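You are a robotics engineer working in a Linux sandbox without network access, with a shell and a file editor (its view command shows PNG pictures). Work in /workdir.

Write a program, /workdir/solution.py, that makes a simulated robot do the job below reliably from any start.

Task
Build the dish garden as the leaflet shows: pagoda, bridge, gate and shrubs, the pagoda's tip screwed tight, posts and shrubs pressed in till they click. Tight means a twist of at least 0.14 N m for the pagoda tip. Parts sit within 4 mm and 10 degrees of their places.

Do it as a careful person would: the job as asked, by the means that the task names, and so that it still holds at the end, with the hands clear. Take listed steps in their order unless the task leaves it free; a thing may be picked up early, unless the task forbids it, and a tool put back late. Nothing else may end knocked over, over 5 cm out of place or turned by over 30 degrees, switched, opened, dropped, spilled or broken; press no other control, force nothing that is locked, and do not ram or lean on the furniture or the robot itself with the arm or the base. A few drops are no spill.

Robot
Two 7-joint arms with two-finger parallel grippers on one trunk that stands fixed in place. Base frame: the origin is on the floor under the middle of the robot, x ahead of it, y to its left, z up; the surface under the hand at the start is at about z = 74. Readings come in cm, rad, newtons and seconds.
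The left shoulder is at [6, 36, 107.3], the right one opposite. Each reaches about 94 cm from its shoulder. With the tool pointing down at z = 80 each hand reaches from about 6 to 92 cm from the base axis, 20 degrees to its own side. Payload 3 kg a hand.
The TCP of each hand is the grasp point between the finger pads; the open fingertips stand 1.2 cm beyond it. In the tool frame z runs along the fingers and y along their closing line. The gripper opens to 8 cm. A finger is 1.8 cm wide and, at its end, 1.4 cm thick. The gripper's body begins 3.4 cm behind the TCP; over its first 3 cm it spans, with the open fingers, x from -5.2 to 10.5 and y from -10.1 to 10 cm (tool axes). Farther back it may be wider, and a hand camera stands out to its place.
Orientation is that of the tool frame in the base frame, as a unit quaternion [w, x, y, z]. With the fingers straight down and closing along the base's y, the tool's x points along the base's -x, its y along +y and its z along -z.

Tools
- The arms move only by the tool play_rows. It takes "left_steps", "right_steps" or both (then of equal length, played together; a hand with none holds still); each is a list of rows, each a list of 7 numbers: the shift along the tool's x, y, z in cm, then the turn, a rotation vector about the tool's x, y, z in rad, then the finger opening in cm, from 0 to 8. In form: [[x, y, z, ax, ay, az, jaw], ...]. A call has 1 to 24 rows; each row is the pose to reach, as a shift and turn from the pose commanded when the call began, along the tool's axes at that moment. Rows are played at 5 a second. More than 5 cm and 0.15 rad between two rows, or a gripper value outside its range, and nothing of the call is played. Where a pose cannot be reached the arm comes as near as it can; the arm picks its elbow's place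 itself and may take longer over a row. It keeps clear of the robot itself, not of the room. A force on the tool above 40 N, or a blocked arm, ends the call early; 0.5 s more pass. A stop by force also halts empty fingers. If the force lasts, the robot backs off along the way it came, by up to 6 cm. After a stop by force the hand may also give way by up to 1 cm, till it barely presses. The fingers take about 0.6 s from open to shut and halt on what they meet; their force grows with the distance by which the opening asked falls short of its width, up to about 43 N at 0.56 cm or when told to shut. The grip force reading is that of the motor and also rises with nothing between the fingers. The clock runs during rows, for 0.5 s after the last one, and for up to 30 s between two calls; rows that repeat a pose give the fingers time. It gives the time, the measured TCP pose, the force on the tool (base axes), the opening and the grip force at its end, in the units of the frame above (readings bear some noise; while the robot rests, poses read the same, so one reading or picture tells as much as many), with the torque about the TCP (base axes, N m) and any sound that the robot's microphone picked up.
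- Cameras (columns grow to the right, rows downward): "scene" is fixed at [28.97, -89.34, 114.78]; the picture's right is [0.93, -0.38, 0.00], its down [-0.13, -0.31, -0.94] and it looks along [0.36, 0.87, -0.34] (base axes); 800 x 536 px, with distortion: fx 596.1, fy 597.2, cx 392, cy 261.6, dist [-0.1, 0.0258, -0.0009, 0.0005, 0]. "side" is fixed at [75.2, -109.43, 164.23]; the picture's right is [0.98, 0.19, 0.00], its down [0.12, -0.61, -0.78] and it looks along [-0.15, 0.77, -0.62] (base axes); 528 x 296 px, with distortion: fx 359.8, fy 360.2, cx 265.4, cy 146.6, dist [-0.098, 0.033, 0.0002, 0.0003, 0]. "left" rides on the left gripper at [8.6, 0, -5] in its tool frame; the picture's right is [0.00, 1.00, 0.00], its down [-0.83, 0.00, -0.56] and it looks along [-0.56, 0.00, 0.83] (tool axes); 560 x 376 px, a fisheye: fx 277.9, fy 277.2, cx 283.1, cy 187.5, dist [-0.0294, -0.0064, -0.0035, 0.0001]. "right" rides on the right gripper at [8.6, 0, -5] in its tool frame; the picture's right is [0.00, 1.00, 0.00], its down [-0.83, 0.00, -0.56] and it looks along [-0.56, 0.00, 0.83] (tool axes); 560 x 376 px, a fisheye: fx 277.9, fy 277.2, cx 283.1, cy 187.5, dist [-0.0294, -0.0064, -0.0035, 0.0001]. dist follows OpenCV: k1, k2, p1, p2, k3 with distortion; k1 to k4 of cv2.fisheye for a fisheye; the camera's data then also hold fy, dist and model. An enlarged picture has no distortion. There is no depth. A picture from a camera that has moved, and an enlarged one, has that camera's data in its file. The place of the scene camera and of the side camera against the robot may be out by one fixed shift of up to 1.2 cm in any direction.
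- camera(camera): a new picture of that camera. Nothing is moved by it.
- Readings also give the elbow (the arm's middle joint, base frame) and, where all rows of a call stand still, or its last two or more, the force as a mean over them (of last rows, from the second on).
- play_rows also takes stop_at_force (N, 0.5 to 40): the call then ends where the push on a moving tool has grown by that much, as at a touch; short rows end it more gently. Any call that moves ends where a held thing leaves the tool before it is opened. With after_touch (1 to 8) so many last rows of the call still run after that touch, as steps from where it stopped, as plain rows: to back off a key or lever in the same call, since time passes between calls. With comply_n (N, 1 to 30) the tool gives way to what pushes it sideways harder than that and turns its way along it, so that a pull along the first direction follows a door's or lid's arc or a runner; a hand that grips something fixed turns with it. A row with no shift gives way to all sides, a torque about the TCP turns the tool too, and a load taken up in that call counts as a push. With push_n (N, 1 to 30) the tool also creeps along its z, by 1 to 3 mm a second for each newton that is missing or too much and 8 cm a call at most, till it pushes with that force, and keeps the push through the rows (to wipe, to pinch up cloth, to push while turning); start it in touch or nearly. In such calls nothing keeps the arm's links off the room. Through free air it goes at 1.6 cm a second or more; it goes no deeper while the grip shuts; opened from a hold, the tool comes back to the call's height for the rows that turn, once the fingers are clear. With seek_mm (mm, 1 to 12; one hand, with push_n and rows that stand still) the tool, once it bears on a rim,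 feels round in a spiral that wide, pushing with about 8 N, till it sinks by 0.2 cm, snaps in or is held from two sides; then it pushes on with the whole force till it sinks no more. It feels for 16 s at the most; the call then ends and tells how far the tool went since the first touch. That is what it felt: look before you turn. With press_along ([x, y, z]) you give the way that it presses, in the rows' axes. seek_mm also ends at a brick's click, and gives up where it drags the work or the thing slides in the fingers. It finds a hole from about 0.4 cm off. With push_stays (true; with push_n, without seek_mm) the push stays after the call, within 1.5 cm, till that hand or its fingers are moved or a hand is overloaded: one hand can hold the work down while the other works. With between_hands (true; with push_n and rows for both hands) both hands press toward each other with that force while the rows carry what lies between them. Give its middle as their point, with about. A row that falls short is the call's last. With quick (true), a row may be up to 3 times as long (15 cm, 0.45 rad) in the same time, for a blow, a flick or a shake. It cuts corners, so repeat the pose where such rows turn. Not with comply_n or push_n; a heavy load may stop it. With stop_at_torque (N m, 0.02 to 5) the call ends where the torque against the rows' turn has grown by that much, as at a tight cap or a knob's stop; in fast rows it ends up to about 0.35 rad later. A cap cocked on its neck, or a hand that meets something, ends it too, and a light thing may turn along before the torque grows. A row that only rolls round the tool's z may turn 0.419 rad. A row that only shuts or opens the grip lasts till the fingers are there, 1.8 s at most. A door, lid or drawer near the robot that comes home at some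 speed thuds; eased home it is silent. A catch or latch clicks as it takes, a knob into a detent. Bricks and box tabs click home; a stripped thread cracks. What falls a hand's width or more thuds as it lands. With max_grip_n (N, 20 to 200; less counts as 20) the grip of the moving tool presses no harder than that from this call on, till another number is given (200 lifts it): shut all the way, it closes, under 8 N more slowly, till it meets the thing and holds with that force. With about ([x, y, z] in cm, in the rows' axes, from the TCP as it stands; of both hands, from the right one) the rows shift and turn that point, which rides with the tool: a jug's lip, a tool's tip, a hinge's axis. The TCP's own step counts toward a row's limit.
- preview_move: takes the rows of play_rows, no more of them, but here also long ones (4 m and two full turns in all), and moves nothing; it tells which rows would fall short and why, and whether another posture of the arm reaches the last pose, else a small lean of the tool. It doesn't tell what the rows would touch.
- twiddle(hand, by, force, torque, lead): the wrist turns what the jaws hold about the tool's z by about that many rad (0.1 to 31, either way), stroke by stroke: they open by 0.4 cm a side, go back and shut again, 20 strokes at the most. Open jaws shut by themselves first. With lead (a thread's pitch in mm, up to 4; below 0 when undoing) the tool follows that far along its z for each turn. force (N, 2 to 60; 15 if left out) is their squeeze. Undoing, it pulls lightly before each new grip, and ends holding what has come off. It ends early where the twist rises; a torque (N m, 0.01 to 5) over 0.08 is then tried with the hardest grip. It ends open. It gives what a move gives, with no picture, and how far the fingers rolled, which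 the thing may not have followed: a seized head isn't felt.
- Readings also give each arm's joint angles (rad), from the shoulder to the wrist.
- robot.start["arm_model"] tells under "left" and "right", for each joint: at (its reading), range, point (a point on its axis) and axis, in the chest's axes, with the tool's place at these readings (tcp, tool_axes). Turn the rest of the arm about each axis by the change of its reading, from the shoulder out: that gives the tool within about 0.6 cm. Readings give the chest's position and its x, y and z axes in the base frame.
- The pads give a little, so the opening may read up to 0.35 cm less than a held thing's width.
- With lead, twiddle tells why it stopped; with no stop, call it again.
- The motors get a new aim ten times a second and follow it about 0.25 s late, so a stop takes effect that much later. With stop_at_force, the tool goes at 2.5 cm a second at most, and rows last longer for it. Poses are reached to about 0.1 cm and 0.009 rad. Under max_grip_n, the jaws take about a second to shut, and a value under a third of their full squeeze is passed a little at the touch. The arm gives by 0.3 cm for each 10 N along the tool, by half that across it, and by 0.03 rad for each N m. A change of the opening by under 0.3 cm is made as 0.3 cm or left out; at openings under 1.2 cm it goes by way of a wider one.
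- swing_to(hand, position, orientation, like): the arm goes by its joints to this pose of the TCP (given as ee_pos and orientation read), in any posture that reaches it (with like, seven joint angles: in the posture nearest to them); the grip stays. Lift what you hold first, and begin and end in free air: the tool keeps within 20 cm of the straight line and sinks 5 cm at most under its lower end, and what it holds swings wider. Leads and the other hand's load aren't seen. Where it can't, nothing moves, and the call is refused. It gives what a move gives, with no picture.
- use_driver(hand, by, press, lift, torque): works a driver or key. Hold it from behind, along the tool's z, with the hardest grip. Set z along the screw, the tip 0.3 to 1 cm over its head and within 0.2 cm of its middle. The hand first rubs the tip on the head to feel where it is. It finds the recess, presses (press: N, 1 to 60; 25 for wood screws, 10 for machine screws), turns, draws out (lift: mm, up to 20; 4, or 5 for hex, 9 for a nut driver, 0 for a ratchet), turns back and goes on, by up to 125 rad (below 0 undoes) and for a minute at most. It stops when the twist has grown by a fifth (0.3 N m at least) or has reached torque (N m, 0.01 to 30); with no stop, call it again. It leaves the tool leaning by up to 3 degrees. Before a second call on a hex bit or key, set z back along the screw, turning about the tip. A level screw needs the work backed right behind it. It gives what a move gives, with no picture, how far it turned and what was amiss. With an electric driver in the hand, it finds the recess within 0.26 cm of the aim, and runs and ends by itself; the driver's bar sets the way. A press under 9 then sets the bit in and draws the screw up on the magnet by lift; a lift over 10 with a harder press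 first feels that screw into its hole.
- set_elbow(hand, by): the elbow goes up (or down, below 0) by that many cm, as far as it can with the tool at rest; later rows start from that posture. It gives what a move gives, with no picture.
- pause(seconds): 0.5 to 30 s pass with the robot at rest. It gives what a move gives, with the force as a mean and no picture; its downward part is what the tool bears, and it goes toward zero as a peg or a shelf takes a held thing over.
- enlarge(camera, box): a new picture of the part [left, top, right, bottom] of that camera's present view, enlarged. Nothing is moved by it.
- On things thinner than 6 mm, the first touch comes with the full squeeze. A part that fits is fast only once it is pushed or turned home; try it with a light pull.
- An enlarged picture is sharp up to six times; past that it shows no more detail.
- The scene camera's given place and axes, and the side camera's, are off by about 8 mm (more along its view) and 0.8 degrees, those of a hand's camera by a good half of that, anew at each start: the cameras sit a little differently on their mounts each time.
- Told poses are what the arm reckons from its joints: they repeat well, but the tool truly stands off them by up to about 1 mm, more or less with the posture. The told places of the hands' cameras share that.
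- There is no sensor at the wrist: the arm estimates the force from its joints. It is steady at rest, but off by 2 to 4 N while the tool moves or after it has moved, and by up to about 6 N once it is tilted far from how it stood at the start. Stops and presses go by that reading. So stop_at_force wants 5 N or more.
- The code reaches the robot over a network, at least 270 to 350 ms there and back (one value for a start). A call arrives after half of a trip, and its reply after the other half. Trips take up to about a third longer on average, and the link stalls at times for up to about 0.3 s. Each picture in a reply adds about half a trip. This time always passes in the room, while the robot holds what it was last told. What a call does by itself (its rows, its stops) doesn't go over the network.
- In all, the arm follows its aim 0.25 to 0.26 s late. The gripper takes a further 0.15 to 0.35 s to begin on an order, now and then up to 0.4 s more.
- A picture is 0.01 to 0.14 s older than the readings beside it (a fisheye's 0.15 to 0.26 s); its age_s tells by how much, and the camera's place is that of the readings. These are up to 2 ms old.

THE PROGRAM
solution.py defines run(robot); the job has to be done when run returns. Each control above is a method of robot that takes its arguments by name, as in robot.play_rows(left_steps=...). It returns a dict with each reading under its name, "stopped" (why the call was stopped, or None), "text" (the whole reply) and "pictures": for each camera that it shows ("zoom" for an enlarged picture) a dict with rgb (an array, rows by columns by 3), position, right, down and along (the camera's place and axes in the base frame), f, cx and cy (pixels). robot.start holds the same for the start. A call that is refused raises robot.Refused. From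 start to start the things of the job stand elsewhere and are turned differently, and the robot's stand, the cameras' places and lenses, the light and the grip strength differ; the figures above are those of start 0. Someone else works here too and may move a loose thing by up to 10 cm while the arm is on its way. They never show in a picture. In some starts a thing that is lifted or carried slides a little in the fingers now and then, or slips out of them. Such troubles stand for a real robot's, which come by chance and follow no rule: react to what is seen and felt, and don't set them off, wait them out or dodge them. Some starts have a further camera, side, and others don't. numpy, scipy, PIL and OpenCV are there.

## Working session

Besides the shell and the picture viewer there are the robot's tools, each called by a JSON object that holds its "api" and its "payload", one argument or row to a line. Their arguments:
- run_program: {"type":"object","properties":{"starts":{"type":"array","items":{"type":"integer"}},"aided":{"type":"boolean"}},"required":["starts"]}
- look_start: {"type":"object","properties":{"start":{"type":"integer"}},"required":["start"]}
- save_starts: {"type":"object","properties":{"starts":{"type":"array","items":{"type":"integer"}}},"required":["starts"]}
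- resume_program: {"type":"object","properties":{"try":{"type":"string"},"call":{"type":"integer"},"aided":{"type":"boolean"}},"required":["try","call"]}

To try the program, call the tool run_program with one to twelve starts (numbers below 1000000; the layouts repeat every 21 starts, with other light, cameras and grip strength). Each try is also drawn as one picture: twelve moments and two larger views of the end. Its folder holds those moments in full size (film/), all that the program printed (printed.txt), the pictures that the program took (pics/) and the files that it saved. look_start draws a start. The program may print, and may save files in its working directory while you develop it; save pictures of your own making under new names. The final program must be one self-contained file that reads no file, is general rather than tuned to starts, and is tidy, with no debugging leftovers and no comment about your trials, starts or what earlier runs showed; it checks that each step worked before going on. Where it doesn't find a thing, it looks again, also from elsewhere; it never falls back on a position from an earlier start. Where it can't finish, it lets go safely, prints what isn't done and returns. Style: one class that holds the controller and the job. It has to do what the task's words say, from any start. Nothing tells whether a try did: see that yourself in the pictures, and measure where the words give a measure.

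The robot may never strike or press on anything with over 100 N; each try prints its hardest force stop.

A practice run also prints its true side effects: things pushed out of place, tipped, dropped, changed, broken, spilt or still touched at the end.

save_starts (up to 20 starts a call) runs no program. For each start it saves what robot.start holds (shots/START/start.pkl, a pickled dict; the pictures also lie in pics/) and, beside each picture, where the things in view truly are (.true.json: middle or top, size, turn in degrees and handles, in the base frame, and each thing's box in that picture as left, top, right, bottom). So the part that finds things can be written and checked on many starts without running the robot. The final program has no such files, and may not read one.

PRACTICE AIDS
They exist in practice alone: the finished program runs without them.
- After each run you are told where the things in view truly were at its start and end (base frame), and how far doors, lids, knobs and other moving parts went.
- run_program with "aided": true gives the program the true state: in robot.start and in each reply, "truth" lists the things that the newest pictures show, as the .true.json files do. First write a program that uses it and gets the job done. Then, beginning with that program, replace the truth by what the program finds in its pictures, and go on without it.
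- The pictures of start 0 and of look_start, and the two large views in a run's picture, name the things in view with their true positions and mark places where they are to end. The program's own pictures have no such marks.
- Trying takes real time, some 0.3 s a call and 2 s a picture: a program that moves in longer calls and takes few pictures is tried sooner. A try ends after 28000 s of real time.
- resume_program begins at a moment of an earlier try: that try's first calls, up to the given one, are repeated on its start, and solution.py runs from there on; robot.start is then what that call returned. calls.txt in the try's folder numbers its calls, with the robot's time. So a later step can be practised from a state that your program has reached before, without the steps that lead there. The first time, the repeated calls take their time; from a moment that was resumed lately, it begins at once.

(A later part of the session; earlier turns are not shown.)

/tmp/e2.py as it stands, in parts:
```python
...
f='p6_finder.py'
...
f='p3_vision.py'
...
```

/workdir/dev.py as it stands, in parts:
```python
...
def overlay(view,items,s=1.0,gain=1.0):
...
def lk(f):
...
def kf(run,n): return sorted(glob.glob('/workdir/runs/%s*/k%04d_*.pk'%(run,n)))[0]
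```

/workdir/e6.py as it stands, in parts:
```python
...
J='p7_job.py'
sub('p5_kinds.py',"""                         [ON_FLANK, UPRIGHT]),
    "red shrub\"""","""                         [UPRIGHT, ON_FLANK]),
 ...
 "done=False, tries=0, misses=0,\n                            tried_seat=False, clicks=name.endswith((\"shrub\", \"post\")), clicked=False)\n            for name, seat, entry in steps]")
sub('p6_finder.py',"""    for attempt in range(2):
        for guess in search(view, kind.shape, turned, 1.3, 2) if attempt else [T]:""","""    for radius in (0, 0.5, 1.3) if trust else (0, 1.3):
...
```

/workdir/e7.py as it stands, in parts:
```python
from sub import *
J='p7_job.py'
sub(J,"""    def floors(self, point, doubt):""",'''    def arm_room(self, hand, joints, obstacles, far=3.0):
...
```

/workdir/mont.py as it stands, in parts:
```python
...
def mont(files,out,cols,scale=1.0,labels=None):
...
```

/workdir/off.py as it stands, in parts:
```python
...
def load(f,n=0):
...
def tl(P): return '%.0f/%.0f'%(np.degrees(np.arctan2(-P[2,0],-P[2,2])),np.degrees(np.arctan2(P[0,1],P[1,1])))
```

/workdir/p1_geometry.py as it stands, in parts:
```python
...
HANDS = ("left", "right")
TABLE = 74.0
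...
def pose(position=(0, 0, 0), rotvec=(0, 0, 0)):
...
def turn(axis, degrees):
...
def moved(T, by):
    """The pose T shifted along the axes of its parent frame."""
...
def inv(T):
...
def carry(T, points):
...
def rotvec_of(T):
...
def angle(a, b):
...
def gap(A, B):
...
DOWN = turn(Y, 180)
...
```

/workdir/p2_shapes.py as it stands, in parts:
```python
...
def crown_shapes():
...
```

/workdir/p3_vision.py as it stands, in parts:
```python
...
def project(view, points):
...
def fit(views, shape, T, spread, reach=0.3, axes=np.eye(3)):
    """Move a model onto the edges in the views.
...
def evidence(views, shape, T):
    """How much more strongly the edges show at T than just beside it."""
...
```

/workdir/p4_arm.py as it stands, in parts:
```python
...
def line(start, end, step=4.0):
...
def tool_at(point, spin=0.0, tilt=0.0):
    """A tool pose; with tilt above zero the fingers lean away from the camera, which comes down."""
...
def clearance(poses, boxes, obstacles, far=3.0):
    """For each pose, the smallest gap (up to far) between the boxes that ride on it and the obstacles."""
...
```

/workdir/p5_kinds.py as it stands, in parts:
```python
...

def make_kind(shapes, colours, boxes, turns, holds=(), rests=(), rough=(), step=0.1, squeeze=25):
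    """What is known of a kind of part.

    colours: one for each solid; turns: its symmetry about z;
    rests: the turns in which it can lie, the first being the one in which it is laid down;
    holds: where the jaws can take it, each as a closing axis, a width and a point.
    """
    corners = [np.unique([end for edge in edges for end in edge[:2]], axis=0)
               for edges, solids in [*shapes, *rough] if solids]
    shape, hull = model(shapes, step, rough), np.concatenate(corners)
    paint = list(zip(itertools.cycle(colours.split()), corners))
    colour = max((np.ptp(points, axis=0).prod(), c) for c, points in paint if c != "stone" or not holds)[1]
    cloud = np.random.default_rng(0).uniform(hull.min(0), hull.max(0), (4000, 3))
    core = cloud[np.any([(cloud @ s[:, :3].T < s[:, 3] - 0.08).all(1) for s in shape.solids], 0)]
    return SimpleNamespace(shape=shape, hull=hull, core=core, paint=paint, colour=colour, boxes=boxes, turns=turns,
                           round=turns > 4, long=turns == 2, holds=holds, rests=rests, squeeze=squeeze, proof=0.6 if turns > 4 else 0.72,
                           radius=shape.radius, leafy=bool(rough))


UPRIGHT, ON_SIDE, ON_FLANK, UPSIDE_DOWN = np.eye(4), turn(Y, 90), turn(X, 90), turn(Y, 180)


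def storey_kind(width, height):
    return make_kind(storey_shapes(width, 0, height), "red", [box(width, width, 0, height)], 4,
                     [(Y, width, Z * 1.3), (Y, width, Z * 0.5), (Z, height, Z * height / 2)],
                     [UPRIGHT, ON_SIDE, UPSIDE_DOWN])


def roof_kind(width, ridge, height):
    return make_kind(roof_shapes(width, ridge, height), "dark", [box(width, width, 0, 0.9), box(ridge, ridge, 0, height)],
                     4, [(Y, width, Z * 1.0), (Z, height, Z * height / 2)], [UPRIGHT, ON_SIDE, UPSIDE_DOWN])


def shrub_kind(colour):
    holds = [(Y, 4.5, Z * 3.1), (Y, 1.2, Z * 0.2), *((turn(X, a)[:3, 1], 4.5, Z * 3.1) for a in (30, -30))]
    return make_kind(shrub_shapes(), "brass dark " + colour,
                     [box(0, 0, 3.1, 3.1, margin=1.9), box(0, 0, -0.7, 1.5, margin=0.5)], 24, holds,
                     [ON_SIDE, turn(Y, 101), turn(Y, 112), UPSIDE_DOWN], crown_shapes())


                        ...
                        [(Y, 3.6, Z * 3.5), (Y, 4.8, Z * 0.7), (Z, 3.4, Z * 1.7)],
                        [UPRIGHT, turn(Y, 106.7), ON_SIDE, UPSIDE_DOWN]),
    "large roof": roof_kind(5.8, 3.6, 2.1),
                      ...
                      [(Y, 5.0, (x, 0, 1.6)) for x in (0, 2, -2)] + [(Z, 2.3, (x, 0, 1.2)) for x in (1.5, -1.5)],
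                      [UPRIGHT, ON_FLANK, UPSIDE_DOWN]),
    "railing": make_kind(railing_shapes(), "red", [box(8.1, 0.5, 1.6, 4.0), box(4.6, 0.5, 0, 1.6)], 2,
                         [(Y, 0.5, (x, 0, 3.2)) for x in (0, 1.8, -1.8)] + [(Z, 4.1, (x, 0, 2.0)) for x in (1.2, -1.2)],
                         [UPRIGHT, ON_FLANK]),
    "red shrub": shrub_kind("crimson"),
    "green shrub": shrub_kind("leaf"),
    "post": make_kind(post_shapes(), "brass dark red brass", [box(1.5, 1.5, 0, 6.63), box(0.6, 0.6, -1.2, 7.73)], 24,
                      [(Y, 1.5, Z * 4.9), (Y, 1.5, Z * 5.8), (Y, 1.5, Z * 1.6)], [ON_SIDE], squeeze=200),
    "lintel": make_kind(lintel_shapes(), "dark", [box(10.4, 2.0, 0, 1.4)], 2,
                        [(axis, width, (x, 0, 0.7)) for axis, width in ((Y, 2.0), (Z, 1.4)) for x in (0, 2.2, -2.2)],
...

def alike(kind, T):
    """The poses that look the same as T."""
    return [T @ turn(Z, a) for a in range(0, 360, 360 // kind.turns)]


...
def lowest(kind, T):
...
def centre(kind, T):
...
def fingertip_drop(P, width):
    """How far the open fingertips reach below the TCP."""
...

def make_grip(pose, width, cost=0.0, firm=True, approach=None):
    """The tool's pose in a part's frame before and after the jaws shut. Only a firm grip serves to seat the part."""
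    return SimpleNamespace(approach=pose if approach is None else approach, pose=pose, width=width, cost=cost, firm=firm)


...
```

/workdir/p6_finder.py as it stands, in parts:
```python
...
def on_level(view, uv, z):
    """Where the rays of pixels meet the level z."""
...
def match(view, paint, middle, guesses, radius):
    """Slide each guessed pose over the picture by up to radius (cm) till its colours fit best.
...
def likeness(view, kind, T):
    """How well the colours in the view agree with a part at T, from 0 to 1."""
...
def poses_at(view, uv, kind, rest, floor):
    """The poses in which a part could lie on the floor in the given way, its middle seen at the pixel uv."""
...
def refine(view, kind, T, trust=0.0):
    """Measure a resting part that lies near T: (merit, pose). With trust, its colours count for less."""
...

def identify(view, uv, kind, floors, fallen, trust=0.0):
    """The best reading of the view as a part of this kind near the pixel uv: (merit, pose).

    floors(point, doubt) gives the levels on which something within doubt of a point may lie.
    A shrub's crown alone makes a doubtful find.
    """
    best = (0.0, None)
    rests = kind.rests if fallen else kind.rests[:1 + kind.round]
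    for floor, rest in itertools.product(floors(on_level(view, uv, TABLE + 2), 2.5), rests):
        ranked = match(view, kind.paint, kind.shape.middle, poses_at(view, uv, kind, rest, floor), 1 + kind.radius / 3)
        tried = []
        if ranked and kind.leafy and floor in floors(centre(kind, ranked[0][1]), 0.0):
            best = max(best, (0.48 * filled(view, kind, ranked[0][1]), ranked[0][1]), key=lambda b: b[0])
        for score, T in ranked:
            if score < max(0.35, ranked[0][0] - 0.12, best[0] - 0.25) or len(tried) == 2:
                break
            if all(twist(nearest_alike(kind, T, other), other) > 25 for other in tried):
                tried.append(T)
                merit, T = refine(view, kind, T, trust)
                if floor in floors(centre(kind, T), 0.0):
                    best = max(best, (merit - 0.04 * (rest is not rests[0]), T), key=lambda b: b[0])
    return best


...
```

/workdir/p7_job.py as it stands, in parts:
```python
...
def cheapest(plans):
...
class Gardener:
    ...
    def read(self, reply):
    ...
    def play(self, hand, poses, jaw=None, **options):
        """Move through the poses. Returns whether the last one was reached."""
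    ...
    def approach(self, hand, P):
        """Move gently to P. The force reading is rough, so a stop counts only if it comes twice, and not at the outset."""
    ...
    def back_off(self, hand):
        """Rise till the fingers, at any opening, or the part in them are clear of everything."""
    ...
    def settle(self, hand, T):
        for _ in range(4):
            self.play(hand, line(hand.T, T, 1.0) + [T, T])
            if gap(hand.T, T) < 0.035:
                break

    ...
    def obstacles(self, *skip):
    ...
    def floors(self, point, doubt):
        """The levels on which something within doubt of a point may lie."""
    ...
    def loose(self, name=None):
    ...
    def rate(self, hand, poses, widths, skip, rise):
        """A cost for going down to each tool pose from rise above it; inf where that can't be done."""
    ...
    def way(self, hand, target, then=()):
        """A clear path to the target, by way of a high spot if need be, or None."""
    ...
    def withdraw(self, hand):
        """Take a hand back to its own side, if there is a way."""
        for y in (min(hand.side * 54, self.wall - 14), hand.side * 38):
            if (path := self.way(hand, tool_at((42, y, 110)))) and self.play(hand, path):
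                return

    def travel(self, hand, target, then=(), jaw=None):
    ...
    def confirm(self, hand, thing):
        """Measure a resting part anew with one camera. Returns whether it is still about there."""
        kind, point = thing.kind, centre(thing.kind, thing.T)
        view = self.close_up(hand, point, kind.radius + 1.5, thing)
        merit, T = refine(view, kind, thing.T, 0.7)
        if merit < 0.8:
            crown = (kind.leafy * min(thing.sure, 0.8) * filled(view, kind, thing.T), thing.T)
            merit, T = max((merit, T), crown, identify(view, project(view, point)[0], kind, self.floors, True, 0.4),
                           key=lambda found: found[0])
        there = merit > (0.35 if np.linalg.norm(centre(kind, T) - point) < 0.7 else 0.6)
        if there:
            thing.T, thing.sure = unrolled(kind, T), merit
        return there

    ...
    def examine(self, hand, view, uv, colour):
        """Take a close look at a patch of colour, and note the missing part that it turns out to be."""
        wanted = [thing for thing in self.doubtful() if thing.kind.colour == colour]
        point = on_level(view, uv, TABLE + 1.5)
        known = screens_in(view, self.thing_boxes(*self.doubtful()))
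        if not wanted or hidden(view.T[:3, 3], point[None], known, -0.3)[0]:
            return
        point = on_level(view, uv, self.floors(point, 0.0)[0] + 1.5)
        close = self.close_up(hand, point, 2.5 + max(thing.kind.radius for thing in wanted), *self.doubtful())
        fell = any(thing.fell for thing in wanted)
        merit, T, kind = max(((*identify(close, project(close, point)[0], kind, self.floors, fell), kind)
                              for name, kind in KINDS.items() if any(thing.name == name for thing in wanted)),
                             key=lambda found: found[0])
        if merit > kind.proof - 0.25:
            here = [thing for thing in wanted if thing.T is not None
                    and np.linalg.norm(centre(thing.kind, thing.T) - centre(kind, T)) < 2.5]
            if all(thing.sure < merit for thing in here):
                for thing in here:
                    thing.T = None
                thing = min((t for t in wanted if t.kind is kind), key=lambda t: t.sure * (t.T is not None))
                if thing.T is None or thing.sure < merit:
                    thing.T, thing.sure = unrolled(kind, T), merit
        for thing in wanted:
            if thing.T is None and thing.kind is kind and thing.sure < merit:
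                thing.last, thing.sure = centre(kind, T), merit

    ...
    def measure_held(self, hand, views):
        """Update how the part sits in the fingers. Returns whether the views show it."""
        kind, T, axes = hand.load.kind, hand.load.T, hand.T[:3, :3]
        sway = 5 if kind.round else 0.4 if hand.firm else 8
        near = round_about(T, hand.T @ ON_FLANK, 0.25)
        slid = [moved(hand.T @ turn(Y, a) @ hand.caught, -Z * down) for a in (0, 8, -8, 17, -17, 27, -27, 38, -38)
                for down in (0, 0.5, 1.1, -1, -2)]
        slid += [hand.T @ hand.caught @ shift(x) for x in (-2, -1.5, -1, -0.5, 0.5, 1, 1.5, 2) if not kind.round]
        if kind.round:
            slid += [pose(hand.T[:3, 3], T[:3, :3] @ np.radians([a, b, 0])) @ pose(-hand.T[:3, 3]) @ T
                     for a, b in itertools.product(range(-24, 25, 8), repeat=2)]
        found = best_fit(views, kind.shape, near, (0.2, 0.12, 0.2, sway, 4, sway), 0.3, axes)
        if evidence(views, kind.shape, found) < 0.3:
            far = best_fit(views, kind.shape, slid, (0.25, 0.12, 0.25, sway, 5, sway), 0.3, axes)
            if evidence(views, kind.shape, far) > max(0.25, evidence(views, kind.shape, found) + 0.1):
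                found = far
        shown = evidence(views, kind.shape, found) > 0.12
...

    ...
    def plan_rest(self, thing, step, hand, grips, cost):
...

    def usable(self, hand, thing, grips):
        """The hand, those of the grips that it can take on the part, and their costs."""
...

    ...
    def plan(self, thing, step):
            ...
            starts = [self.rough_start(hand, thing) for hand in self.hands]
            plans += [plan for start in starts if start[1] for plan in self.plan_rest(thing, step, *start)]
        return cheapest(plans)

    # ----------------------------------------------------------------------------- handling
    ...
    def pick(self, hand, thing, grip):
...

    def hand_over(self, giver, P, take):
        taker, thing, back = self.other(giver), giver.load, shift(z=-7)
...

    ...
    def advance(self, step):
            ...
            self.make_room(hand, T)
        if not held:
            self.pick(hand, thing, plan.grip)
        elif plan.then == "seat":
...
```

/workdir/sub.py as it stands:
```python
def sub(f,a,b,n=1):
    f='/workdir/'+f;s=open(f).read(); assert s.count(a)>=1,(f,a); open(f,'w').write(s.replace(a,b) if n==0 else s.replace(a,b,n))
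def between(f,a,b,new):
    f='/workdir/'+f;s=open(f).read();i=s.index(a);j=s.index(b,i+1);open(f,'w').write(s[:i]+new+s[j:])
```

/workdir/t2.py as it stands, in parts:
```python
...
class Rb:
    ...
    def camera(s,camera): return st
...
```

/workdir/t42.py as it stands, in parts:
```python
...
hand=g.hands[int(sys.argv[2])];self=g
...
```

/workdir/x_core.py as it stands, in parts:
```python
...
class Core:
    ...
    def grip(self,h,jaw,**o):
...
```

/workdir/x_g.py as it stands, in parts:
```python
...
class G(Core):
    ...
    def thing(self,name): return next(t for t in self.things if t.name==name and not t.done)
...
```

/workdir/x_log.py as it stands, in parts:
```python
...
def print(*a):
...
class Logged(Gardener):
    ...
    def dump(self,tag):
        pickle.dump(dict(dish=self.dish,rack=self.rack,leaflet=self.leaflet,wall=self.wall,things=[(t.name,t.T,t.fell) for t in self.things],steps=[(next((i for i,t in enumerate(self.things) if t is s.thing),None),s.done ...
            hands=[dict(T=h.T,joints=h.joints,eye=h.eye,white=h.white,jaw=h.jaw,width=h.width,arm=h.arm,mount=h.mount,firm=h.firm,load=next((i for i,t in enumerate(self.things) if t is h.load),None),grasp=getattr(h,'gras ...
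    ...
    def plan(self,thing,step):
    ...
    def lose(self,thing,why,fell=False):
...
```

```bash
cd /workdir && mkdir -p old/c10 && cp p[0-9]_*.py x_*.py old/c10/ && cat > t46.py <<'E'
from off import *
def lean_fit(view,kind,T,floor):
    for reach in (0.8,0.3):
        T,share=fit([view],kind.shape,T,(0.6,0.6,0.6,12,12,12),reach)
        sight=centre(kind,T)-view.T[:3,3]
        T=moved(T,sight*(floor-lowest(kind,T))/sight[2])
    return T
def score(view,kind,T):
    T,share=fit([view],kind.shape,T,(0.3,0.3,0.02,3,3,3),0.12)
    return share*np.clip(0.2+2.4*evidence([view],kind.shape,T),0,1)*min(1,1.25*likeness(view,kind,T)),T
def lean_id(view,uv,kind,floors):
    C=[]
    for floor in floors(on_level(view,uv,TABLE+2),2.5):
        for a in (20,45,70,90,110,135,160,180):
            for b in ((0,-14,14) if len(sys.argv)>2 else (0,)):
                C+=[(s,T,floor) for s,T in match(view,kind.paint,kind.shape.middle,poses_at(view,uv,kind,turn(Y,b)@turn(X,a),floor),1+kind.radius/3)[:2]]
    C.sort(key=lambda c:-c[0]);R=[]
    for s,T,floor in C[:8]:
        R.append((*score(view,kind,lean_fit(view,kind,T,floor)),s))
    return max(R,key=lambda r:r[0]),[round(r[0],2) for r in R]
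ims=[];lab=[]
cases={84:(348,351,354,357,362,372),85:(321,),89:(337,340,350,359,365,387),93:(359,362,374,383,389)}
for s,ns in cases.items():
    for n in ns:
        g=load(sorted(f for f in glob.glob('runs/040_start%d/s*adv.pk'%s) if int(f.split('/s')[-1][:4])<n)[-1])
        k=lk(kf('040_start%d'%s,n));v=k.views[0];t0=time.time()
        (m,T,cs),R=lean_id(v,k.uv,k.K,g.floors)
        print(s,n,'old %.2f new %.2f col %.2f'%(k.merit,m,cs),centre(k.K,T).round(1),'tilt %.0f'%angle(T[:3,2],Z),'slope %.0f'%(90-angle(T[:3,0],Z)),'%.1fs'%(time.time()-t0),np.array(R))
        sc=220/v.rgb.shape[0];ims.append(overlay(v,[(k.K.shape,T)],sc,np.clip(120/np.median(v.rgb),1,2.2))[:220,:220]);lab.append('%d %d %.2f'%(s,n,m))
mont(ims,'v/a.png',6,1,lab)
E
python3 t46.py
```

```text
84 348 old 0.32 new 0.91 col 0.66 [68.  25.5 76.8] tilt 71 slope -0 2.1s [0.91 0.68 0.91 0.66 0.55 0.78 0.9  0.37]
84 351 old 0.37 new 0.88 col 0.74 [68.1 25.4 76.9] tilt 71 slope -0 1.9s [0.88 0.32 0.33 0.53 0.56 0.18 0.25 0.28]
84 354 old 0.29 new 0.93 col 0.61 [68.  25.5 76.8] tilt 72 slope -0 1.9s [0.93 0.49 0.29 0.21 0.93 0.26 0.93 0.22]
84 357 old 0.32 new 0.93 col 0.80 [68.  25.5 76.9] tilt 71 slope -0 2.0s [0.93 0.93 0.67 0.28 0.29 0.63 0.92 0.19]
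84 362 old 0.43 new 0.90 col 0.78 [68.  25.4 76.9] tilt 70 slope -0 2.1s [0.9  0.6  0.59 0.59 0.7  0.9  0.59 0.11]
84 372 old 0.74 new 0.97 col 0.55 [68.  25.6 76.6] tilt 82 slope -3 1.9s [0.96 0.96 0.95 0.97 0.95 0.97 0.96 0.95]
85 321 old 0.76 new 0.72 col 0.59 [73.3 14.9 74.9] tilt 94 slope 8 2.3s [0.45 0.64 0.66 0.64 0.37 0.37 0.72 0.46]
89 337 old 0.18 new 0.53 col 0.48 [73.8 16.9 78. ] tilt 22 slope 1 1.7s [0.18 0.39 0.53 0.06 0.29 0.21 0.53 0.37]
89 340 old 0.22 new 0.40 col 0.56 [73.9 16.8 78.1] tilt 28 slope 5 1.8s [0.18 0.4  0.26 0.13 0.31 0.05 0.27 0.17]
89 350 old 0.21 new 0.63 col 0.56 [73.8 17.  78. ] tilt 24 slope 1 2.1s [0.63 0.31 0.2  0.12 0.03 0.1  0.38 0.05]
89 359 old 0.46 new 0.47 col 0.48 [73.8 17.  78. ] tilt 23 slope 1 1.6s [0.42 0.19 0.07 0.47 0.41 0.26 0.2  0.05]
89 365 old 0.14 new 0.55 col 0.47 [73.7 17.  78. ] tilt 23 slope 0 2.1s [0.2  0.28 0.16 0.17 0.12 0.1  0.55 0.14]
89 387 old 0.73 new 0.76 col 0.60 [72.9 16.9 76.3] tilt 91 slope -2 2.2s [0.7  0.7  0.74 0.76 0.56 0.71 0.18 0.14]
93 359 old 0.40 new 0.43 col 0.61 [79.7 18.9 79.6] tilt 160 slope -12 2.4s [0.42 0.14 0.43 0.36 0.32 0.23 0.4  0.41]
93 362 old 0.17 new 0.82 col 0.48 [81.9 18.  75.8] tilt 147 slope 2 2.8s [0.32 0.82 0.11 0.14 0.24 0.11 0.17 0.82]
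93 374 old 0.18 new 0.96 col 0.59 [81.9 17.9 75.8] tilt 149 slope -0 2.4s [0.22 0.22 0.12 0.96 0.13 0.21 0.17 0.15]
93 383 old 0.17 new 0.94 col 0.53 [81.8 18.  75.8] tilt 148 slope -1 2.2s [0.22 0.11 0.34 0.18 0.36 0.94 0.32 0.23]
93 389 old 0.15 new 0.87 col 0.52 [81.9 17.9 75.8] tilt 149 slope -0 2.1s [0.19 0.87 0.16 0.2  0.18 0.15 0.17 0.14]
```

View /workdir/v/a.png

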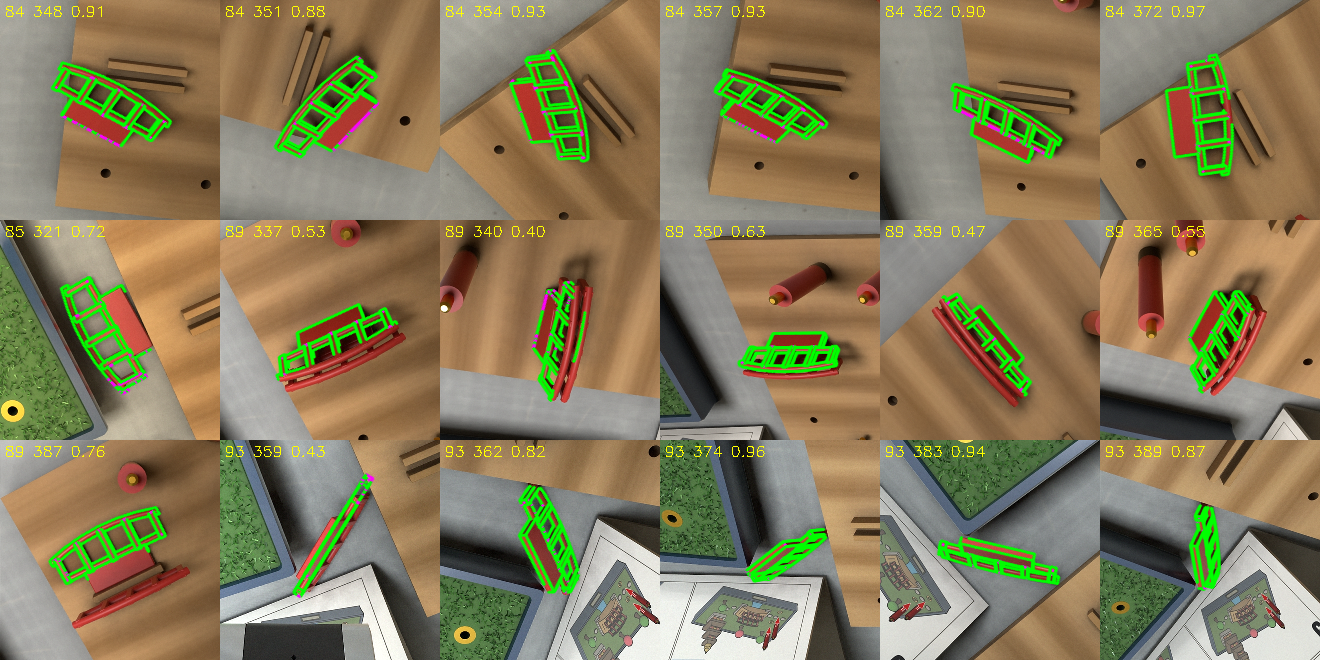

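```bash
cd /workdir && cat > e8.py <<'E'
from sub import *
sub('p6_finder.py','''def identify(view, uv, kind, floors, fallen, trust=0.0):
    """The best reading of the view as a part of this kind near the pixel uv: (merit, pose).
''','''def fit_leaning(view, kind, T):
    """Fit a part that leans on something: it may turn every way, but its lowest point keeps its level."""
    level = lowest(kind, T)
    for reach in (0.8, 0.3):
        T = fit([view], kind.shape, T, (0.6, 0.6, 0.6, 12, 12, 12), reach)[0]
        sight = centre(kind, T) - view.T[:3, 3]
        T = moved(T, sight * (level - lowest(kind, T)) / sight[2])
    return T


def identify(view, uv, kind, floors, rests, trust=0.0):
    """The best reading of the view as a part of this kind near the pixel uv, in one of the rests: (merit, pose).
''')
sub('p6_finder.py','''    rests = kind.rests if fallen else kind.rests[:1 + kind.round]
''','')
sub('p6_finder.py','''        tried = []
        if ranked and kind.leafy''','''        tried, leaning = [], any(rest is lean for lean in kind.leans)
        if ranked and kind.leafy''')
sub('p6_finder.py','''                merit, T = refine(view, kind, T, trust)
''','''                merit, T = refine(view, kind, fit_leaning(view, kind, T) if leaning else T, trust)
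''')
sub('p6_finder.py','''(merit - 0.04 * (rest is not rests[0]), T)''','''(merit - 0.04 * (rest is not rests[0]) - 0.08 * leaning, T)''')
sub('p5_kinds.py','holds=(), rests=(), rough=(),','holds=(), rests=(), leans=(), rough=(),')
sub('p5_kinds.py','''    rests: the turns in which it can lie, the first being the one in which it is laid down;
''','''    rests: the turns in which it can lie, the first being the one in which it is laid down;
    leans: turns, roughly, in which it may lean on something after a fall;
''')
sub('p5_kinds.py','''round=turns > 4, long=turns == 2, holds=holds, rests=rests, squeeze=squeeze, proof=0.6 if turns > 4 else 0.72,
                           radius=shape.radius, leafy=bool(rough))''','''round=turns > 4, long=turns == 2, holds=holds, rests=rests, leans=leans, squeeze=squeeze,
                           proof=0.6 if turns > 4 else 0.72, radius=shape.radius, leafy=bool(rough))''')
sub('p5_kinds.py','''UPRIGHT, ON_SIDE, ON_FLANK, UPSIDE_DOWN = np.eye(4), turn(Y, 90), turn(X, 90), turn(Y, 180)
''','''UPRIGHT, ON_SIDE, ON_FLANK, UPSIDE_DOWN = np.eye(4), turn(Y, 90), turn(X, 90), turn(Y, 180)
ROLLED = [turn(X, a) for a in (20, 45, 70, 110, 135, 160)]
PROPPED = [turn(Y, 20) @ rest for rest in (UPRIGHT, ON_FLANK, UPSIDE_DOWN)]
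''')
sub('p5_kinds.py','''[(Y, width, Z * 1.0), (Z, height, Z * height / 2)], [UPRIGHT, ON_SIDE, UPSIDE_DOWN])''','''[(Y, width, Z * 1.0), (Z, height, Z * height / 2)], [UPRIGHT, ON_SIDE, UPSIDE_DOWN], ROLLED)''')
sub('p5_kinds.py','''[UPRIGHT, ON_SIDE, UPSIDE_DOWN])


def roof''','''[UPRIGHT, ON_SIDE, UPSIDE_DOWN], ROLLED)


def roof''')
sub('p5_kinds.py','UPSIDE_DOWN], crown_shapes())','UPSIDE_DOWN], rough=crown_shapes())')
sub('p5_kinds.py','[UPRIGHT, turn(Y, 106.7), ON_SIDE, UPSIDE_DOWN]),','[UPRIGHT, turn(Y, 106.7), ON_SIDE, UPSIDE_DOWN], ROLLED),')
sub('p5_kinds.py','[UPRIGHT, ON_FLANK, UPSIDE_DOWN]),\n    "railing"','[UPRIGHT, ON_FLANK, UPSIDE_DOWN], ROLLED + PROPPED),\n    "railing"')
sub('p5_kinds.py','[UPRIGHT, ON_FLANK]),\n    "red shrub"','[UPRIGHT, ON_FLANK], ROLLED + PROPPED),\n    "red shrub"')
sub('p5_kinds.py','[ON_SIDE], squeeze=200),','[ON_SIDE],\n                      [turn(Y, a) for a in (50, 72, 108, 130)], squeeze=200),')
sub('p5_kinds.py','''                        [UPRIGHT, ON_FLANK]),
}''','''                        [UPRIGHT, ON_FLANK], PROPPED),
}''')
sub('p5_kinds.py','''def alike(kind, T):''','''def likely_rests(kind, fallen):
    return [*kind.rests, *kind.leans] if fallen else kind.rests[:1 + kind.round]


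def alike(kind, T):''')
sub('p7_job.py','''            merit, T = max((merit, T), crown, identify(view, project(view, point)[0], kind, self.floors, True, 0.4),
                           key=lambda found: found[0])''','''            rests = likely_rests(kind, True) if thing.fell else kind.rests
            merit, T = max((merit, T), crown, identify(view, project(view, point)[0], kind, self.floors, rests, 0.4),
                           key=lambda found: found[0])''')
sub('p7_job.py','''        fell = any(thing.fell for thing in wanted)
        merit, T, kind = max(((*identify(close, project(close, point)[0], kind, self.floors, fell), kind)
''','''        fell, uv = any(thing.fell for thing in wanted), project(close, point)[0]
        merit, T, kind = max(((*identify(close, uv, kind, self.floors, likely_rests(kind, fell)), kind)
''')
sub('p7_job.py','''        for y in (min(hand.side * 54, self.wall - 14), hand.side * 38):
            if (path := self.way(hand, tool_at((42, y, 110)))) and self.play(hand, path):
''','''        for turned, y in itertools.product((DOWN, hand.T), (min(hand.side * 54, self.wall - 14), hand.side * 38)):
            if (path := self.way(hand, pose((42, y, 110), rotvec_of(turned)))) and self.play(hand, path):
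''')
sub('p7_job.py','''            self.play(hand, line(hand.T, T, 1.0) + [T, T])
            if gap(hand.T, T) < 0.035:''','''            self.play(hand, line(hand.T, T, 1.0) + [T, T], stop_at_force=14)
            if gap(hand.T, T) < 0.035 or self.reply["stopped"]:''')
sub('p7_job.py','for down in (0, 0.5, 1.1, -1, -2)]','for down in (0, 0.5, 1.1, 1.7, -1, -2)]')
sub('p7_job.py','if evidence(views, kind.shape, found) < 0.3:','if evidence(views, kind.shape, found) < (0.42 if kind.round else 0.3):')
E
python3 e8.py && cat > t47.py <<'E'
from off import *
import re
# all id dumps after a fall in run 040: old result vs new with leaning
for f in sorted(glob.glob(sys.argv[1])):
    run=f.split('/')[1];n=int(f.split('/k')[1][:4])
    if n<70: continue
    k=lk(f)
    if k.merit<float(sys.argv[2]) or k.K.leafy or k.kind=='tip': continue
    g=load(sorted(f for f in glob.glob('runs/%s/s*adv.pk'%run) if int(f.split('/s')[-1][:4])<n)[-1]);t0=time.time()
    m,T=identify(k.views[0],k.uv,k.K,g.floors,likely_rests(k.K,True))
    if T is not None and (k.T is None or gap(T,k.T)>.05): print(run[4:],n,k.kind,'old %.2f'%k.merit,*(() if k.T is None else (centre(k.K,k.T).round(1),'%.0f'%angle(k.T[:3,2],Z))),'new %.2f'%m,centre(k.K,T).round(1),'%.0f'%angle(T[:3,2],Z),'%.0fs'%(time.time()-t0),flush=True)
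    else: print('.',end='')
E
(timeout 560 python3 t47.py 'runs/040_start8*/k*_id.pk' 0.15 > o1.txt &  timeout 560 python3 t47.py 'runs/040_start9*/k*_id.pk' 0.15 > o2.txt; wait); cat o1.txt o2.txt | cut -c1-150
```

```text
....start84 348 railing old 0.32 [68.2 25.5 76.2] 90 new 0.79 [68.  25.5 76.8] 71 6s
start84 351 railing old 0.37 [68.  25.2 76.2] 90 new 0.77 [68.  25.5 76.9] 69 8s
start84 354 railing old 0.29 [68.2 25.8 76.2] 90 new 0.83 [68.  25.5 76.8] 71 6s
start84 357 railing old 0.32 [68.2 25.8 76.2] 90 new 0.83 [68.  25.5 76.9] 71 5s
start84 362 railing old 0.43 [68.2 25.2 76.2] 90 new 0.78 [68.  25.5 76.9] 70 6s
start84 372 railing old 0.74 [67.9 25.7 76.2] 90 new 0.85 [68.  25.6 76.6] 79 3s
.......start86 319 deck old 0.80 [65.1  9.9 78.5] 0 new 0.88 [65.  10.  79.1] 7 6s
start86 577 post old 0.48 [71.  18.7 74.8] 90 new 0.51 [70.4 18.9 77. ] 50 5s
start86 580 post old 0.42 [70.6 18.3 74.8] 90 new 0.46 [70.5 18.8 77. ] 51 4s
start86 583 post old 0.48 [71.4 19.4 74.8] 90 new 0.51 [70.4 18.9 77. ] 51 7s
.....start89 337 railing old 0.18 [73.1 17.  78. ] 0 new 0.42 [73.8 16.9 78. ] 22 7s
start89 340 railing old 0.22 [73.6 17.3 78. ] 0 new 0.30 [73.9 16.8 78.1] 28 7s
start89 350 railing old 0.21 [75.1 17.  78. ] 0 new 0.51 [73.8 17.  78. ] 24 11s
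.start89 360 railing old 0.29 [73.6 17.3 78. ] 0 new 0.37 [73.7 17.  78. ] 21 6s
..................start92 639 lintel old 0.17 [24.1 19.7 74.7] 0 new 0.18 [26.3 19.7 76.9] 125 13s
.....start93 359 railing old 0.40 [81.7 18.  76.1] 0 new 0.86 [81.9 18.  75.8] 148 5s
start93 362 railing old 0.17 [82.  19.2 76.1] 0 new 0.71 [81.9 18.  75.8] 147 9s
start93 374 railing old 0.18 [81.7 18.8 76.1] 0 new 0.83 [81.9 17.9 75.8] 149 7s
start93 383 railing old 0.17 [81.7 18.  76.1] 0 new 0.82 [81.8 18.  75.8] 148 9s
start93 432 railing old 0.18 [81.6 17.9 76.1] 0 new 0.56 [81.6 18.  75.7] 142 6s
start93 440 railing old 0.18 [81.5 19.  76.1] 0 new 0.83 [81.9 17.9 75.8] 149 9s
start93 449 railing old 0.21 [81.7 18.1 76.1] 0 new 0.85 [81.8 18.  75.8] 148 9s
start93 455 railing old 0.15 [81.6 18.5 76.1] 0 new 0.78 [81.9 18.  75.8] 149 5s
start93 498 railing old 0.19 [81.6 17.9 76.1] 0 new 0.56 [81.7 18.  75.7] 142 6s
start93 506 railing old 0.20 [81.6 19.  76.1] 0 new 0.84 [81.9 17.9 75.8] 149 9s
start93 515 railing old 0.20 [81.7 18.1 76.1] 0 new 0.85 [81.9 18.  75.8] 148 8s
start93 564 railing old 0.18 [81.6 17.8 76.1] 0 new 0.56 [81.7 18.  75.7] 142 4s
start93 572 railing old 0.18 [81.6 18.  76.1] 0 new 0.85 [82.  17.9 75.8] 149 6s
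start93 581 railing old 0.24 [81.9 17.4 76.1] 0 new 0.85 [81.8 18.  75.8] 148 5s
start93 630 railing old 0.18 [81.6 17.8 76.1] 0 new 0.56 [81.6 18.  75.7] 142 4s
start93 638 railing old 0.19 [81.6 18.9 76.1] 0 new 0.83 [81.9 17.9 75.8] 149 8s
start93 647 railing old 0.18 [81.7 18.1 76.1] 0 new 0.86 [81.9 18.  75.8] 148 7s
start93 696 railing old 0.19 [81.6 17.8 76.1] 0 new 0.55 [81.6 18.  75.7] 142 5s
start93 704 railing old 0.19 [81.7 18.8 76.1] 0 new 0.84 [81.9 18.  75.8] 149 9s
start93 713 railing old 0.22 [81.7 17.8 76.1] 0 new 0.85 [81.8 18.  75.8] 148 8s
start93 762 railing old 0.19 [81.6 17.9 76.1] 0 new 0.55 [81.7 18.  75.7] 142 6s
start93 770 railing old 0.18 [81.7 17.9 76.1] 0 new 0.87 [81.9 17.9 75.8] 149 5s
start93 785 railing old 0.17 [81.5 18.1 76.1] 0 new 0.77 [82.  17.9 75.8] 149 5s
..start98 519 post old 0.24 [68.5 16.8 76.7] 90 new 0.35 [68.3 17.8 79. ] 51 4s
...
```

```bash
cd /workdir && grep -n "TRUTH.*deck\|TRUTH.*post\|ident.*post\|plan.*" runs/040_start86/log.txt | sed -n '/#31[0-9]/,$p' | grep "deck\|post" | sed 's/  */ /g' | cut -c1-120 | head -24; grep "post" runs/040_start98/log.txt | sed 's/  */ /g' | cut -c1-120 | sed -n '/#51[0-9]/,/#55/p' | head -8
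```

```text
167: TRUTH #311 bridge deck [56.5 32.9 79.2] 74.0 0
170: TRUTH #313 bridge deck [65. 9.6 83.6] 87.0 0
172: TRUTH #314 bridge deck [65. 9.9 79. ] 86.0 7
179:== #328 t873 deck plan 0.41 left w5.0 -0/92 seat -0/90 0.2s
182: TRUTH #335 bridge deck [64.9 9.9 83. ] 85.0 7
185: TRUTH #337 bridge deck [67.4 3. 80.8] 90.0 2
189: TRUTH #346 bridge deck [67.5 3. 78.4] 90.0 0
293: TRUTH #495 gate post [67.5 36.7 79.2] 90.0 0
294: TRUTH #495 gate post [67.4 30.7 79.2] 90.0 0
325:== #561 t1610 post plan 0.00 left w1.5 0/89 seat 0/-0 0.5s
326:== #561 t1610 post plan 0.00 left w1.5 0/90 seat -0/-0 0.5s
328: TRUTH #568 gate post [67.4 36.9 83.2] 89.0 0
331: TRUTH #570 gate post [69.6 20.5 93.3] 160.0 0
333: TRUTH #571 gate post [70.1 17.9 78.1] 165.0 34
335: TRUTH #572 gate post [70.5 18.8 77. ] 160.0 51
339: reident post 0.00
340: ident #577 post 0.48 [70.99 18.67 74.76] tilt 90
341: ident #583 post 0.48 [71.44 19.35 74.76] tilt 90
342: ident #586 post 0.56 [71.69 19.14 74.76] tilt 90
344:== #586 t1663 post plan 0.00 left w1.5 0/89 seat 0/-0 0.5s
345:== #586 t1663 post plan 9.34 left w2.5 -4/70 rest -8/-14 [49.52 41.53 76.18] ROUGH 8.4s
347: TRUTH #592 gate post [67.4 30.8 83.3] 89.0 0
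350: TRUTH #594 gate post [70.6 12.1 83.2] 133.0 0
356: TRUTH #606 gate post [70.6 12. 80.5] 133.0 0
 TRUTH #510 gate post [68.4 18.1 80.5] 97.0 3
 TRUTH #511 gate post [68.2 18.2 80.5] 97.0 1
 LOSE #511 post [68.16 18.16 86.26]
Trying again: the post slipped out of the fingers.
 confirm #513 post 0.31 d [ 1.21 -0.8 -0. ] 12.2
 reident post 0.35 [71.39 17.28 76.71] tilt 90
 find_parts #530 [('post', np.float64(0.38))]
== #530 t1406 post plan 3.28 left w1.5 28/68 seat -62/-73 5.4s
```

```bash
cd /workdir && python3 - <<'E'
from sub import *
sub('p5_kinds.py','for a in (50, 72, 108, 130)]','for a in (0, 30, 50, 72, 108, 130)]')
E
cat > t48.py <<'E'
from fake import *
def case(s,n,at):
    g=load(sorted(f for f in glob.glob('runs/040_start%d/s*adv.pk'%s) if int(f.split('/s')[-1][:4])<at)[-1]);g.__class__=Fake
    k=lk(kf('040_start%d'%s,n));m,T=identify(k.views[0],k.uv,k.K,g.floors,likely_rests(k.K,True))
    ts=g.loose('railing');t=min(ts,key=lambda t:-1 if t.T is None else gap(t.T,T));t.T=T;t.fell=True
    step=next(s for s in g.steps if not s.done)
    return g,t,step
if __name__=='__main__':
  for s,n,at in ((84,354,372),(84,354,500),(85,321,321),(85,321,500),(89,350,350),(89,387,400),(93,374,380),(93,374,500)):
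    g,t,step=case(s,n,at);t0=time.time();p=g.plan(t,step)
    print(s,n,at,step.name,centre(t.kind,t.T),'plan %.2f'%p.cost,*((p.hand.name,'w%.1f'%p.grip.width,tl(t.T@p.grip.approach),p.then,p.grip.firm) if np.isfinite(p.cost) else ()),'%.0fs'%(time.time()-t0))
E
python3 t48.py
```

```text
84 354 372 railing [68.003 25.516 76.834] plan 6.27 left w4.1 37/119 hand over True 7s
84 354 500 railing [68.003 25.516 76.834] plan 7.05 left w4.1 -28/-61 hand over True 7s
85 321 321 railing [73.469 14.895 74.232] plan inf 5s
85 321 500 railing [73.469 14.895 74.232] plan inf 5s
89 350 350 railing [73.782 16.954 77.968] plan 8.27 left w2.0 -7/79 rest False 10s
89 387 400 railing [72.914 16.855 76.182] plan inf 0s
93 374 380 railing [81.92  17.925 75.811] plan 20.30 left w2.0 9/60 rest False 7s
93 374 500 railing [81.92  17.925 75.811] plan 20.28 left w2.0 22/65 rest False 6s
```

```bash
cd /workdir && sed -n 117,177p p4_arm.py
```

```text
# -------------------------------------------------------------------------------- clearance
# A box is a pose, three half sizes and a margin that is added all round.

def box(width, depth, low, high, x=0.0, y=0.0, margin=0.0):
    return shift(x, y, (low + high) / 2), np.array([width, depth, high - low]) / 2, margin


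def boxes_at(T, boxes):
    return [(T @ B, half, margin) for B, half, margin in boxes]


def box_solid(B, half, margin=0.0):
    return place_solid(B, np.c_[np.r_[np.eye(3), -np.eye(3)], np.tile(half + margin, 2)])


def finger_boxes(jaw):
    return [part for side in (-1, 1) for part in (
        box(1.3, 1.25, -1.4, 0.85, y=side * (jaw / 2 + 0.72), margin=0.25),
        box(1.6, 2.2, -3.5, -1.8, y=side * (jaw / 2 + 1.3), margin=0.25))]


def body_boxes():
    """The palm, its motor box, the camera on its stalk, and the wrist."""
    camera = shift(9.1, 0, -8.0) @ turn(Y, 45)
    return [box(3.6, 19.3, -6.0, -3.9, margin=0.5), box(5.2, 19.1, -11.5, -6.2, margin=0.7),
            box(2.2, 6.0, -9.2, -5.3, x=-4.1, margin=0.3), *boxes_at(camera, [box(3.1, 3.1, -1.55, 1.55, margin=0.2)]),
            box(5.0, 1.0, -11.0, -9.6, x=5.0, margin=0.4), box(5.0, 3.0, -15.0, -12.0, x=5.0, margin=1.5),
            box(0.0, 0.0, -25.0, -14.0, margin=5.0)]


FOREARM = [box(0.0, 7.0, 0.0, 0.0, y=3.5, margin=5.4), box(0.0, 4.0, -21.0, 0.0, y=6.0, margin=5.0),
           box(0.0, 0.0, -34.0, -21.0, margin=5.8)]


def forearm_poses(arm, joints):
    _, axes, points = forward(arm, joints)
    along, across = arm.sign * axes[:, 4], arm.sign * axes[:, 5]
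    T = np.tile(np.eye(4), (len(joints), 1, 1))
    T[:, :3] = np.stack([np.cross(across, along), across, along, points[:, 4]], 2)
    return T


def clearance(poses, boxes, obstacles, far=3.0):
    """For each pose, the smallest gap (up to far) between the boxes that ride on it and the obstacles."""
    own, half, margin = (np.array(v) for v in zip(*boxes))
    other, other_half, other_margin = (np.array(v) for v in zip(*obstacles))
    own = np.asarray(poses)[:, None] @ own
    centres = np.einsum("mij,nkmi->nkmj", other[:, :3, :3], own[:, :, None, :3, 3] - other[:, :3, 3])
    distance = np.linalg.norm(np.maximum(np.abs(centres) - other_half, 0), axis=3)
    n, k, m = np.nonzero(distance < (np.linalg.norm(half, axis=1) + margin + far)[:, None] + other_margin)
    turned = own[n, k, :3, :3].transpose(0, 2, 1) @ other[m, :3, :3]
    crossed = np.cross(turned[:, :, None], np.eye(3)).reshape(-1, 9, 3)
    nearest = centres[n, k, m] - np.clip(centres[n, k, m], -other_half[m], other_half[m])
    axes = unit(np.concatenate([np.tile(np.eye(3), (len(n), 1, 1)), turned, crossed, nearest[:, None]], 1))
    gaps = (np.abs(axes @ centres[n, k, m, :, None]) - np.abs(axes) @ other_half[m, :, None]
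            - np.abs(axes @ turned.transpose(0, 2, 1)) @ half[k, :, None]).max((1, 2), initial=-far)
    out = np.full(len(own), float(far))
    np.minimum.at(out, n, gaps - margin[k] - other_margin[m])
    return out
```

```bash
cd /workdir && ls x_* ; ls runs | sed 's/_start.*//' | uniq -c | tr '\n' ' '; for f in x_res*.py; do echo "## $f"; cat $f | cut -c1-250; done; sed -n '310,318p' runs/040_start85/calls.txt | cut -c1-140
```

```text
x_a.py
x_b.py
x_const.py
x_core.py
x_drop.py
x_g.py
x_h.py
x_kin.py
x_log.py
x_survey.py
      1 003       1 004       1 005       1 006       1 007       1 008       1 009       1 010       1 011       1 012       1 013       1 014       1 015       1 016       1 017       1 018       1 019       1 020       1 021       1 022       1 023       1 024       1 025       1 026       3 027       6 028       1 029       1 030       6 031       3 032       3 033       4 034       8 035       8 036      10 037      10 038       8 039      10 040 ## x_res*.py
310 762.2 s play_rows
311 764.8 s play_rows
312 766.4 s play_rows
313 766.7 s enlarge
314 771.3 s play_rows
315 772.9 s play_rows
316 774.7 s play_rows
317 777.4 s play_rows
318 777.7 s enlargecat: 'x_res*.py': No such file or directory
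```

```bash
cd /workdir && cat > e9.py <<'E'
from sub import *
sub('p7_job.py','''    def usable(self, hand, thing, grips):''','''    def plan_drag(self, thing):
        """Plans to slide a part that no grip can take over its floor, to where it lies more freely."""
        kind, middle, level = thing.kind, centre(thing.kind, thing.T), lowest(thing.kind, thing.T)
        walls = [b for b in self.obstacles(thing) if box_top(*b) > level + 0.4]
        least, ways = min(0.2, clearance([thing.T], kind.boxes, walls)[0]) - 0.1, []
        for heading, length in itertools.product(range(0, 360, 8), (5, 8, 12, 17, 23)):
            way = turn(Z, heading)[:3, 0] * length
            room = clearance([moved(thing.T, way * share) for share in np.arange(1, length + 1) / length], kind.boxes, walls)
            if room.min() > least and self.floors(middle + way, 2.0) == self.floors(middle, 0.0):
                ways.append((0.03 * length + 0.1 * way[0] / length - room[-1], way))
        top = np.r_[middle[:2], carry(thing.T, kind.hull)[:, 2].max()]
        poses = [pressing(top, spin, tilt) for spin in range(-180, 180, 20) for tilt in (0, 20, -20, -40)]
        for (score, way), hand in itertools.product(sorted(ways, key=lambda w: w[0])[:12], self.hands):
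            along = [moved(P, way * share) for share in (0, 1 / 3, 2 / 3, 1) for P in poses]
            cost = self.rate(hand, along, 0.0, thing, 4).reshape(4, -1).mean(0) + [2 + 2 * P[2, 2] for P in poses]
            P = poses[cost.argmin()]
            yield SimpleNamespace(cost=25 + score + cost.min(), hand=hand, grip=make_grip(inv(thing.T) @ P, 0.0),
                                  then="drag", T=moved(P, way))

    def usable(self, hand, thing, grips):''')
sub('p7_job.py','''            plans += [plan for start in starts if start[1] for plan in self.plan_rest(thing, step, *start)]
''','''            plans += [plan for start in starts if start[1] for plan in self.plan_rest(thing, step, *start)]
            plans += self.plan_drag(thing) if cheapest(plans).cost > 22 else []
''')
sub('p7_job.py','''    def hand_over(self, giver, P, take):''','''    def drag(self, hand, thing, P, end):
        """Press on a part with shut fingers at P, and slide it along to end."""
        above, way = moved(P, Z * 4), (end - P)[:3, 3]
        self.travel(hand, above, line(above, P), 0.0)
        self.approach(hand, moved(P, Z * 0.1))
        start = hand.T
        self.play(hand, [moved(start, way * share) for share in np.linspace(-0.2, 1, 24).clip(0)], push_n=7,
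                  press_along=(-start[2, :3]).tolist())
        thing.T, thing.fell = moved(thing.T, (hand.T - start)[:3, 3] * [1, 1, 0]), True
        self.back_off(hand)
        self.shunned.append((hand.name, end))
        if not self.confirm(hand, thing):
            self.lose(thing, "did not follow the fingers")

    def hand_over(self, giver, P, take):''')
sub('p7_job.py','''        if not held:
            self.pick(hand, thing, plan.grip)''','''        if plan.then == "drag":
            self.drag(hand, thing, work[0], plan.T)
        elif not held:
            self.pick(hand, thing, plan.grip)''')
sub('p5_kinds.py','''def make_grip(pose,''','''def pressing(point, spin, tilt):
    """The tool pose in which the shut fingertips rest on a level face at the point."""
    P = tool_at(point, spin, tilt)
    return moved(P, np.r_[-1.2 * P[:2, 2], fingertip_drop(P, 0.0)])


def make_grip(pose,''')
sub('p4_arm.py','''def box_solid(''','''def box_top(B, half, margin):
    return B[2, 3] + np.abs(B[2, :3]) @ half + margin


def box_solid(''')
E
python3 e9.py && sed -i 's/p.then,p.grip.firm)/p.then,p.grip.firm,(p.T-t.T@p.grip.approach)[:3,3])/' t48.py && python3 t48.py && cat > mkres.py <<'E'
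# mkres.py RUN N : x_res.py with the state of that dump
import sys,base64,zlib
b=open('runs/%s/s%04d_adv.pk'%(sys.argv[1],int(sys.argv[2])),'rb').read()
open('x_res.py','w').write('''

import base64,zlib
STATE=pickle.loads(zlib.decompress(base64.b64decode(%r)))
class Dropper(Logged):
    def __init__(g,robot):
        global make_arm
        d=STATE;arms=[e['arm'] for e in d['hands']];make_arm=lambda *a:arms.pop(0)
        start=dict(robot.start);start['pictures']={h:robot.camera(camera=h)['pictures'][h] for h in HANDS};start['arm_model']={h:None for h in HANDS}
        start.setdefault('chest position',[0,0,107.3]);start.setdefault('chest axes',np.eye(3))
        super().__init__(SimpleNamespace(start=start));g.robot=robot;g.n=%s;g.surveyed=True
        g.dish,g.rack,g.leaflet,g.wall=d['dish'],d['rack'],d['leaflet'],d['wall']
        for t,(nm,T,fell) in zip(g.things,d['things']): t.T,t.fell,t.sure=T,fell,float(T is not None)
        for s,(i,done) in zip(g.steps,d['steps']): s.thing=None if i is None else g.things[i];s.done=done;s.clicked=done;s.hand=g.hands[0];s.tries=int(done)
        for h,e in zip(g.hands,d['hands']):
            vars(h).update({k:v for k,v in e.items() if k not in('T','joints','width')});h.load=None if e['load'] is None else g.things[e['load']]
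        for t,last in zip(g.things,d.get('last',())): t.last=last
        if STOP: g.steps=[s for s in g.steps if s.done or s.name in STOP]
        EXTRA(g)
STOP=%r
def EXTRA(g): %s
'''%(base64.b64encode(zlib.compress(b)).decode(),sys.argv[2],sys.argv[3].split(',') if len(sys.argv)>3 else [],sys.argv[4] if len(sys.argv)>4 else 'pass'))
E
python3 - <<'E'
from sub import *
sub('x_log.py',"dict(dish=self.dish,rack=self.rack,","dict(last=[t.last for t in self.things],dish=self.dish,rack=self.rack,")
E
ls runs/040_start85/s03*_adv.pk
```

```text
84 354 372 railing [68.003 25.516 76.834] plan 6.27 left w4.1 37/119 hand over True [-16.571 -24.812  21.731] 7s
84 354 500 railing [68.003 25.516 76.834] plan 7.05 left w4.1 -28/-61 hand over True [-16.546 -24.934  22.037] 7s
85 321 321 railing [73.469 14.895 74.232] plan 23.50 left w0.0 0/80 drag True [-22.944  -1.604   0.   ] 6s
85 321 500 railing [73.469 14.895 74.232] plan 23.50 left w0.0 0/80 drag True [-22.944  -1.604   0.   ] 6s
89 350 350 railing [73.782 16.954 77.968] plan 8.27 left w2.0 -7/79 rest False [-26.85  -16.615  -1.769] 10s
89 387 400 railing [72.914 16.855 76.182] plan inf 0s
93 374 380 railing [81.92  17.925 75.811] plan 20.30 left w2.0 9/60 rest False [-34.042 -18.508   2.209] 6s
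93 374 500 railing [81.92  17.925 75.811] plan 20.28 left w2.0 22/65 rest False [-33.914 -18.583   2.543] 5s
runs/040_start85/s0303_adv.pk
runs/040_start85/s0305_adv.pk
runs/040_start85/s0313_adv.pk
runs/040_start85/s0316_adv.pk
runs/040_start85/s0329_adv.pk
runs/040_start85/s0340_adv.pk
runs/040_start85/s0342_adv.pk
```

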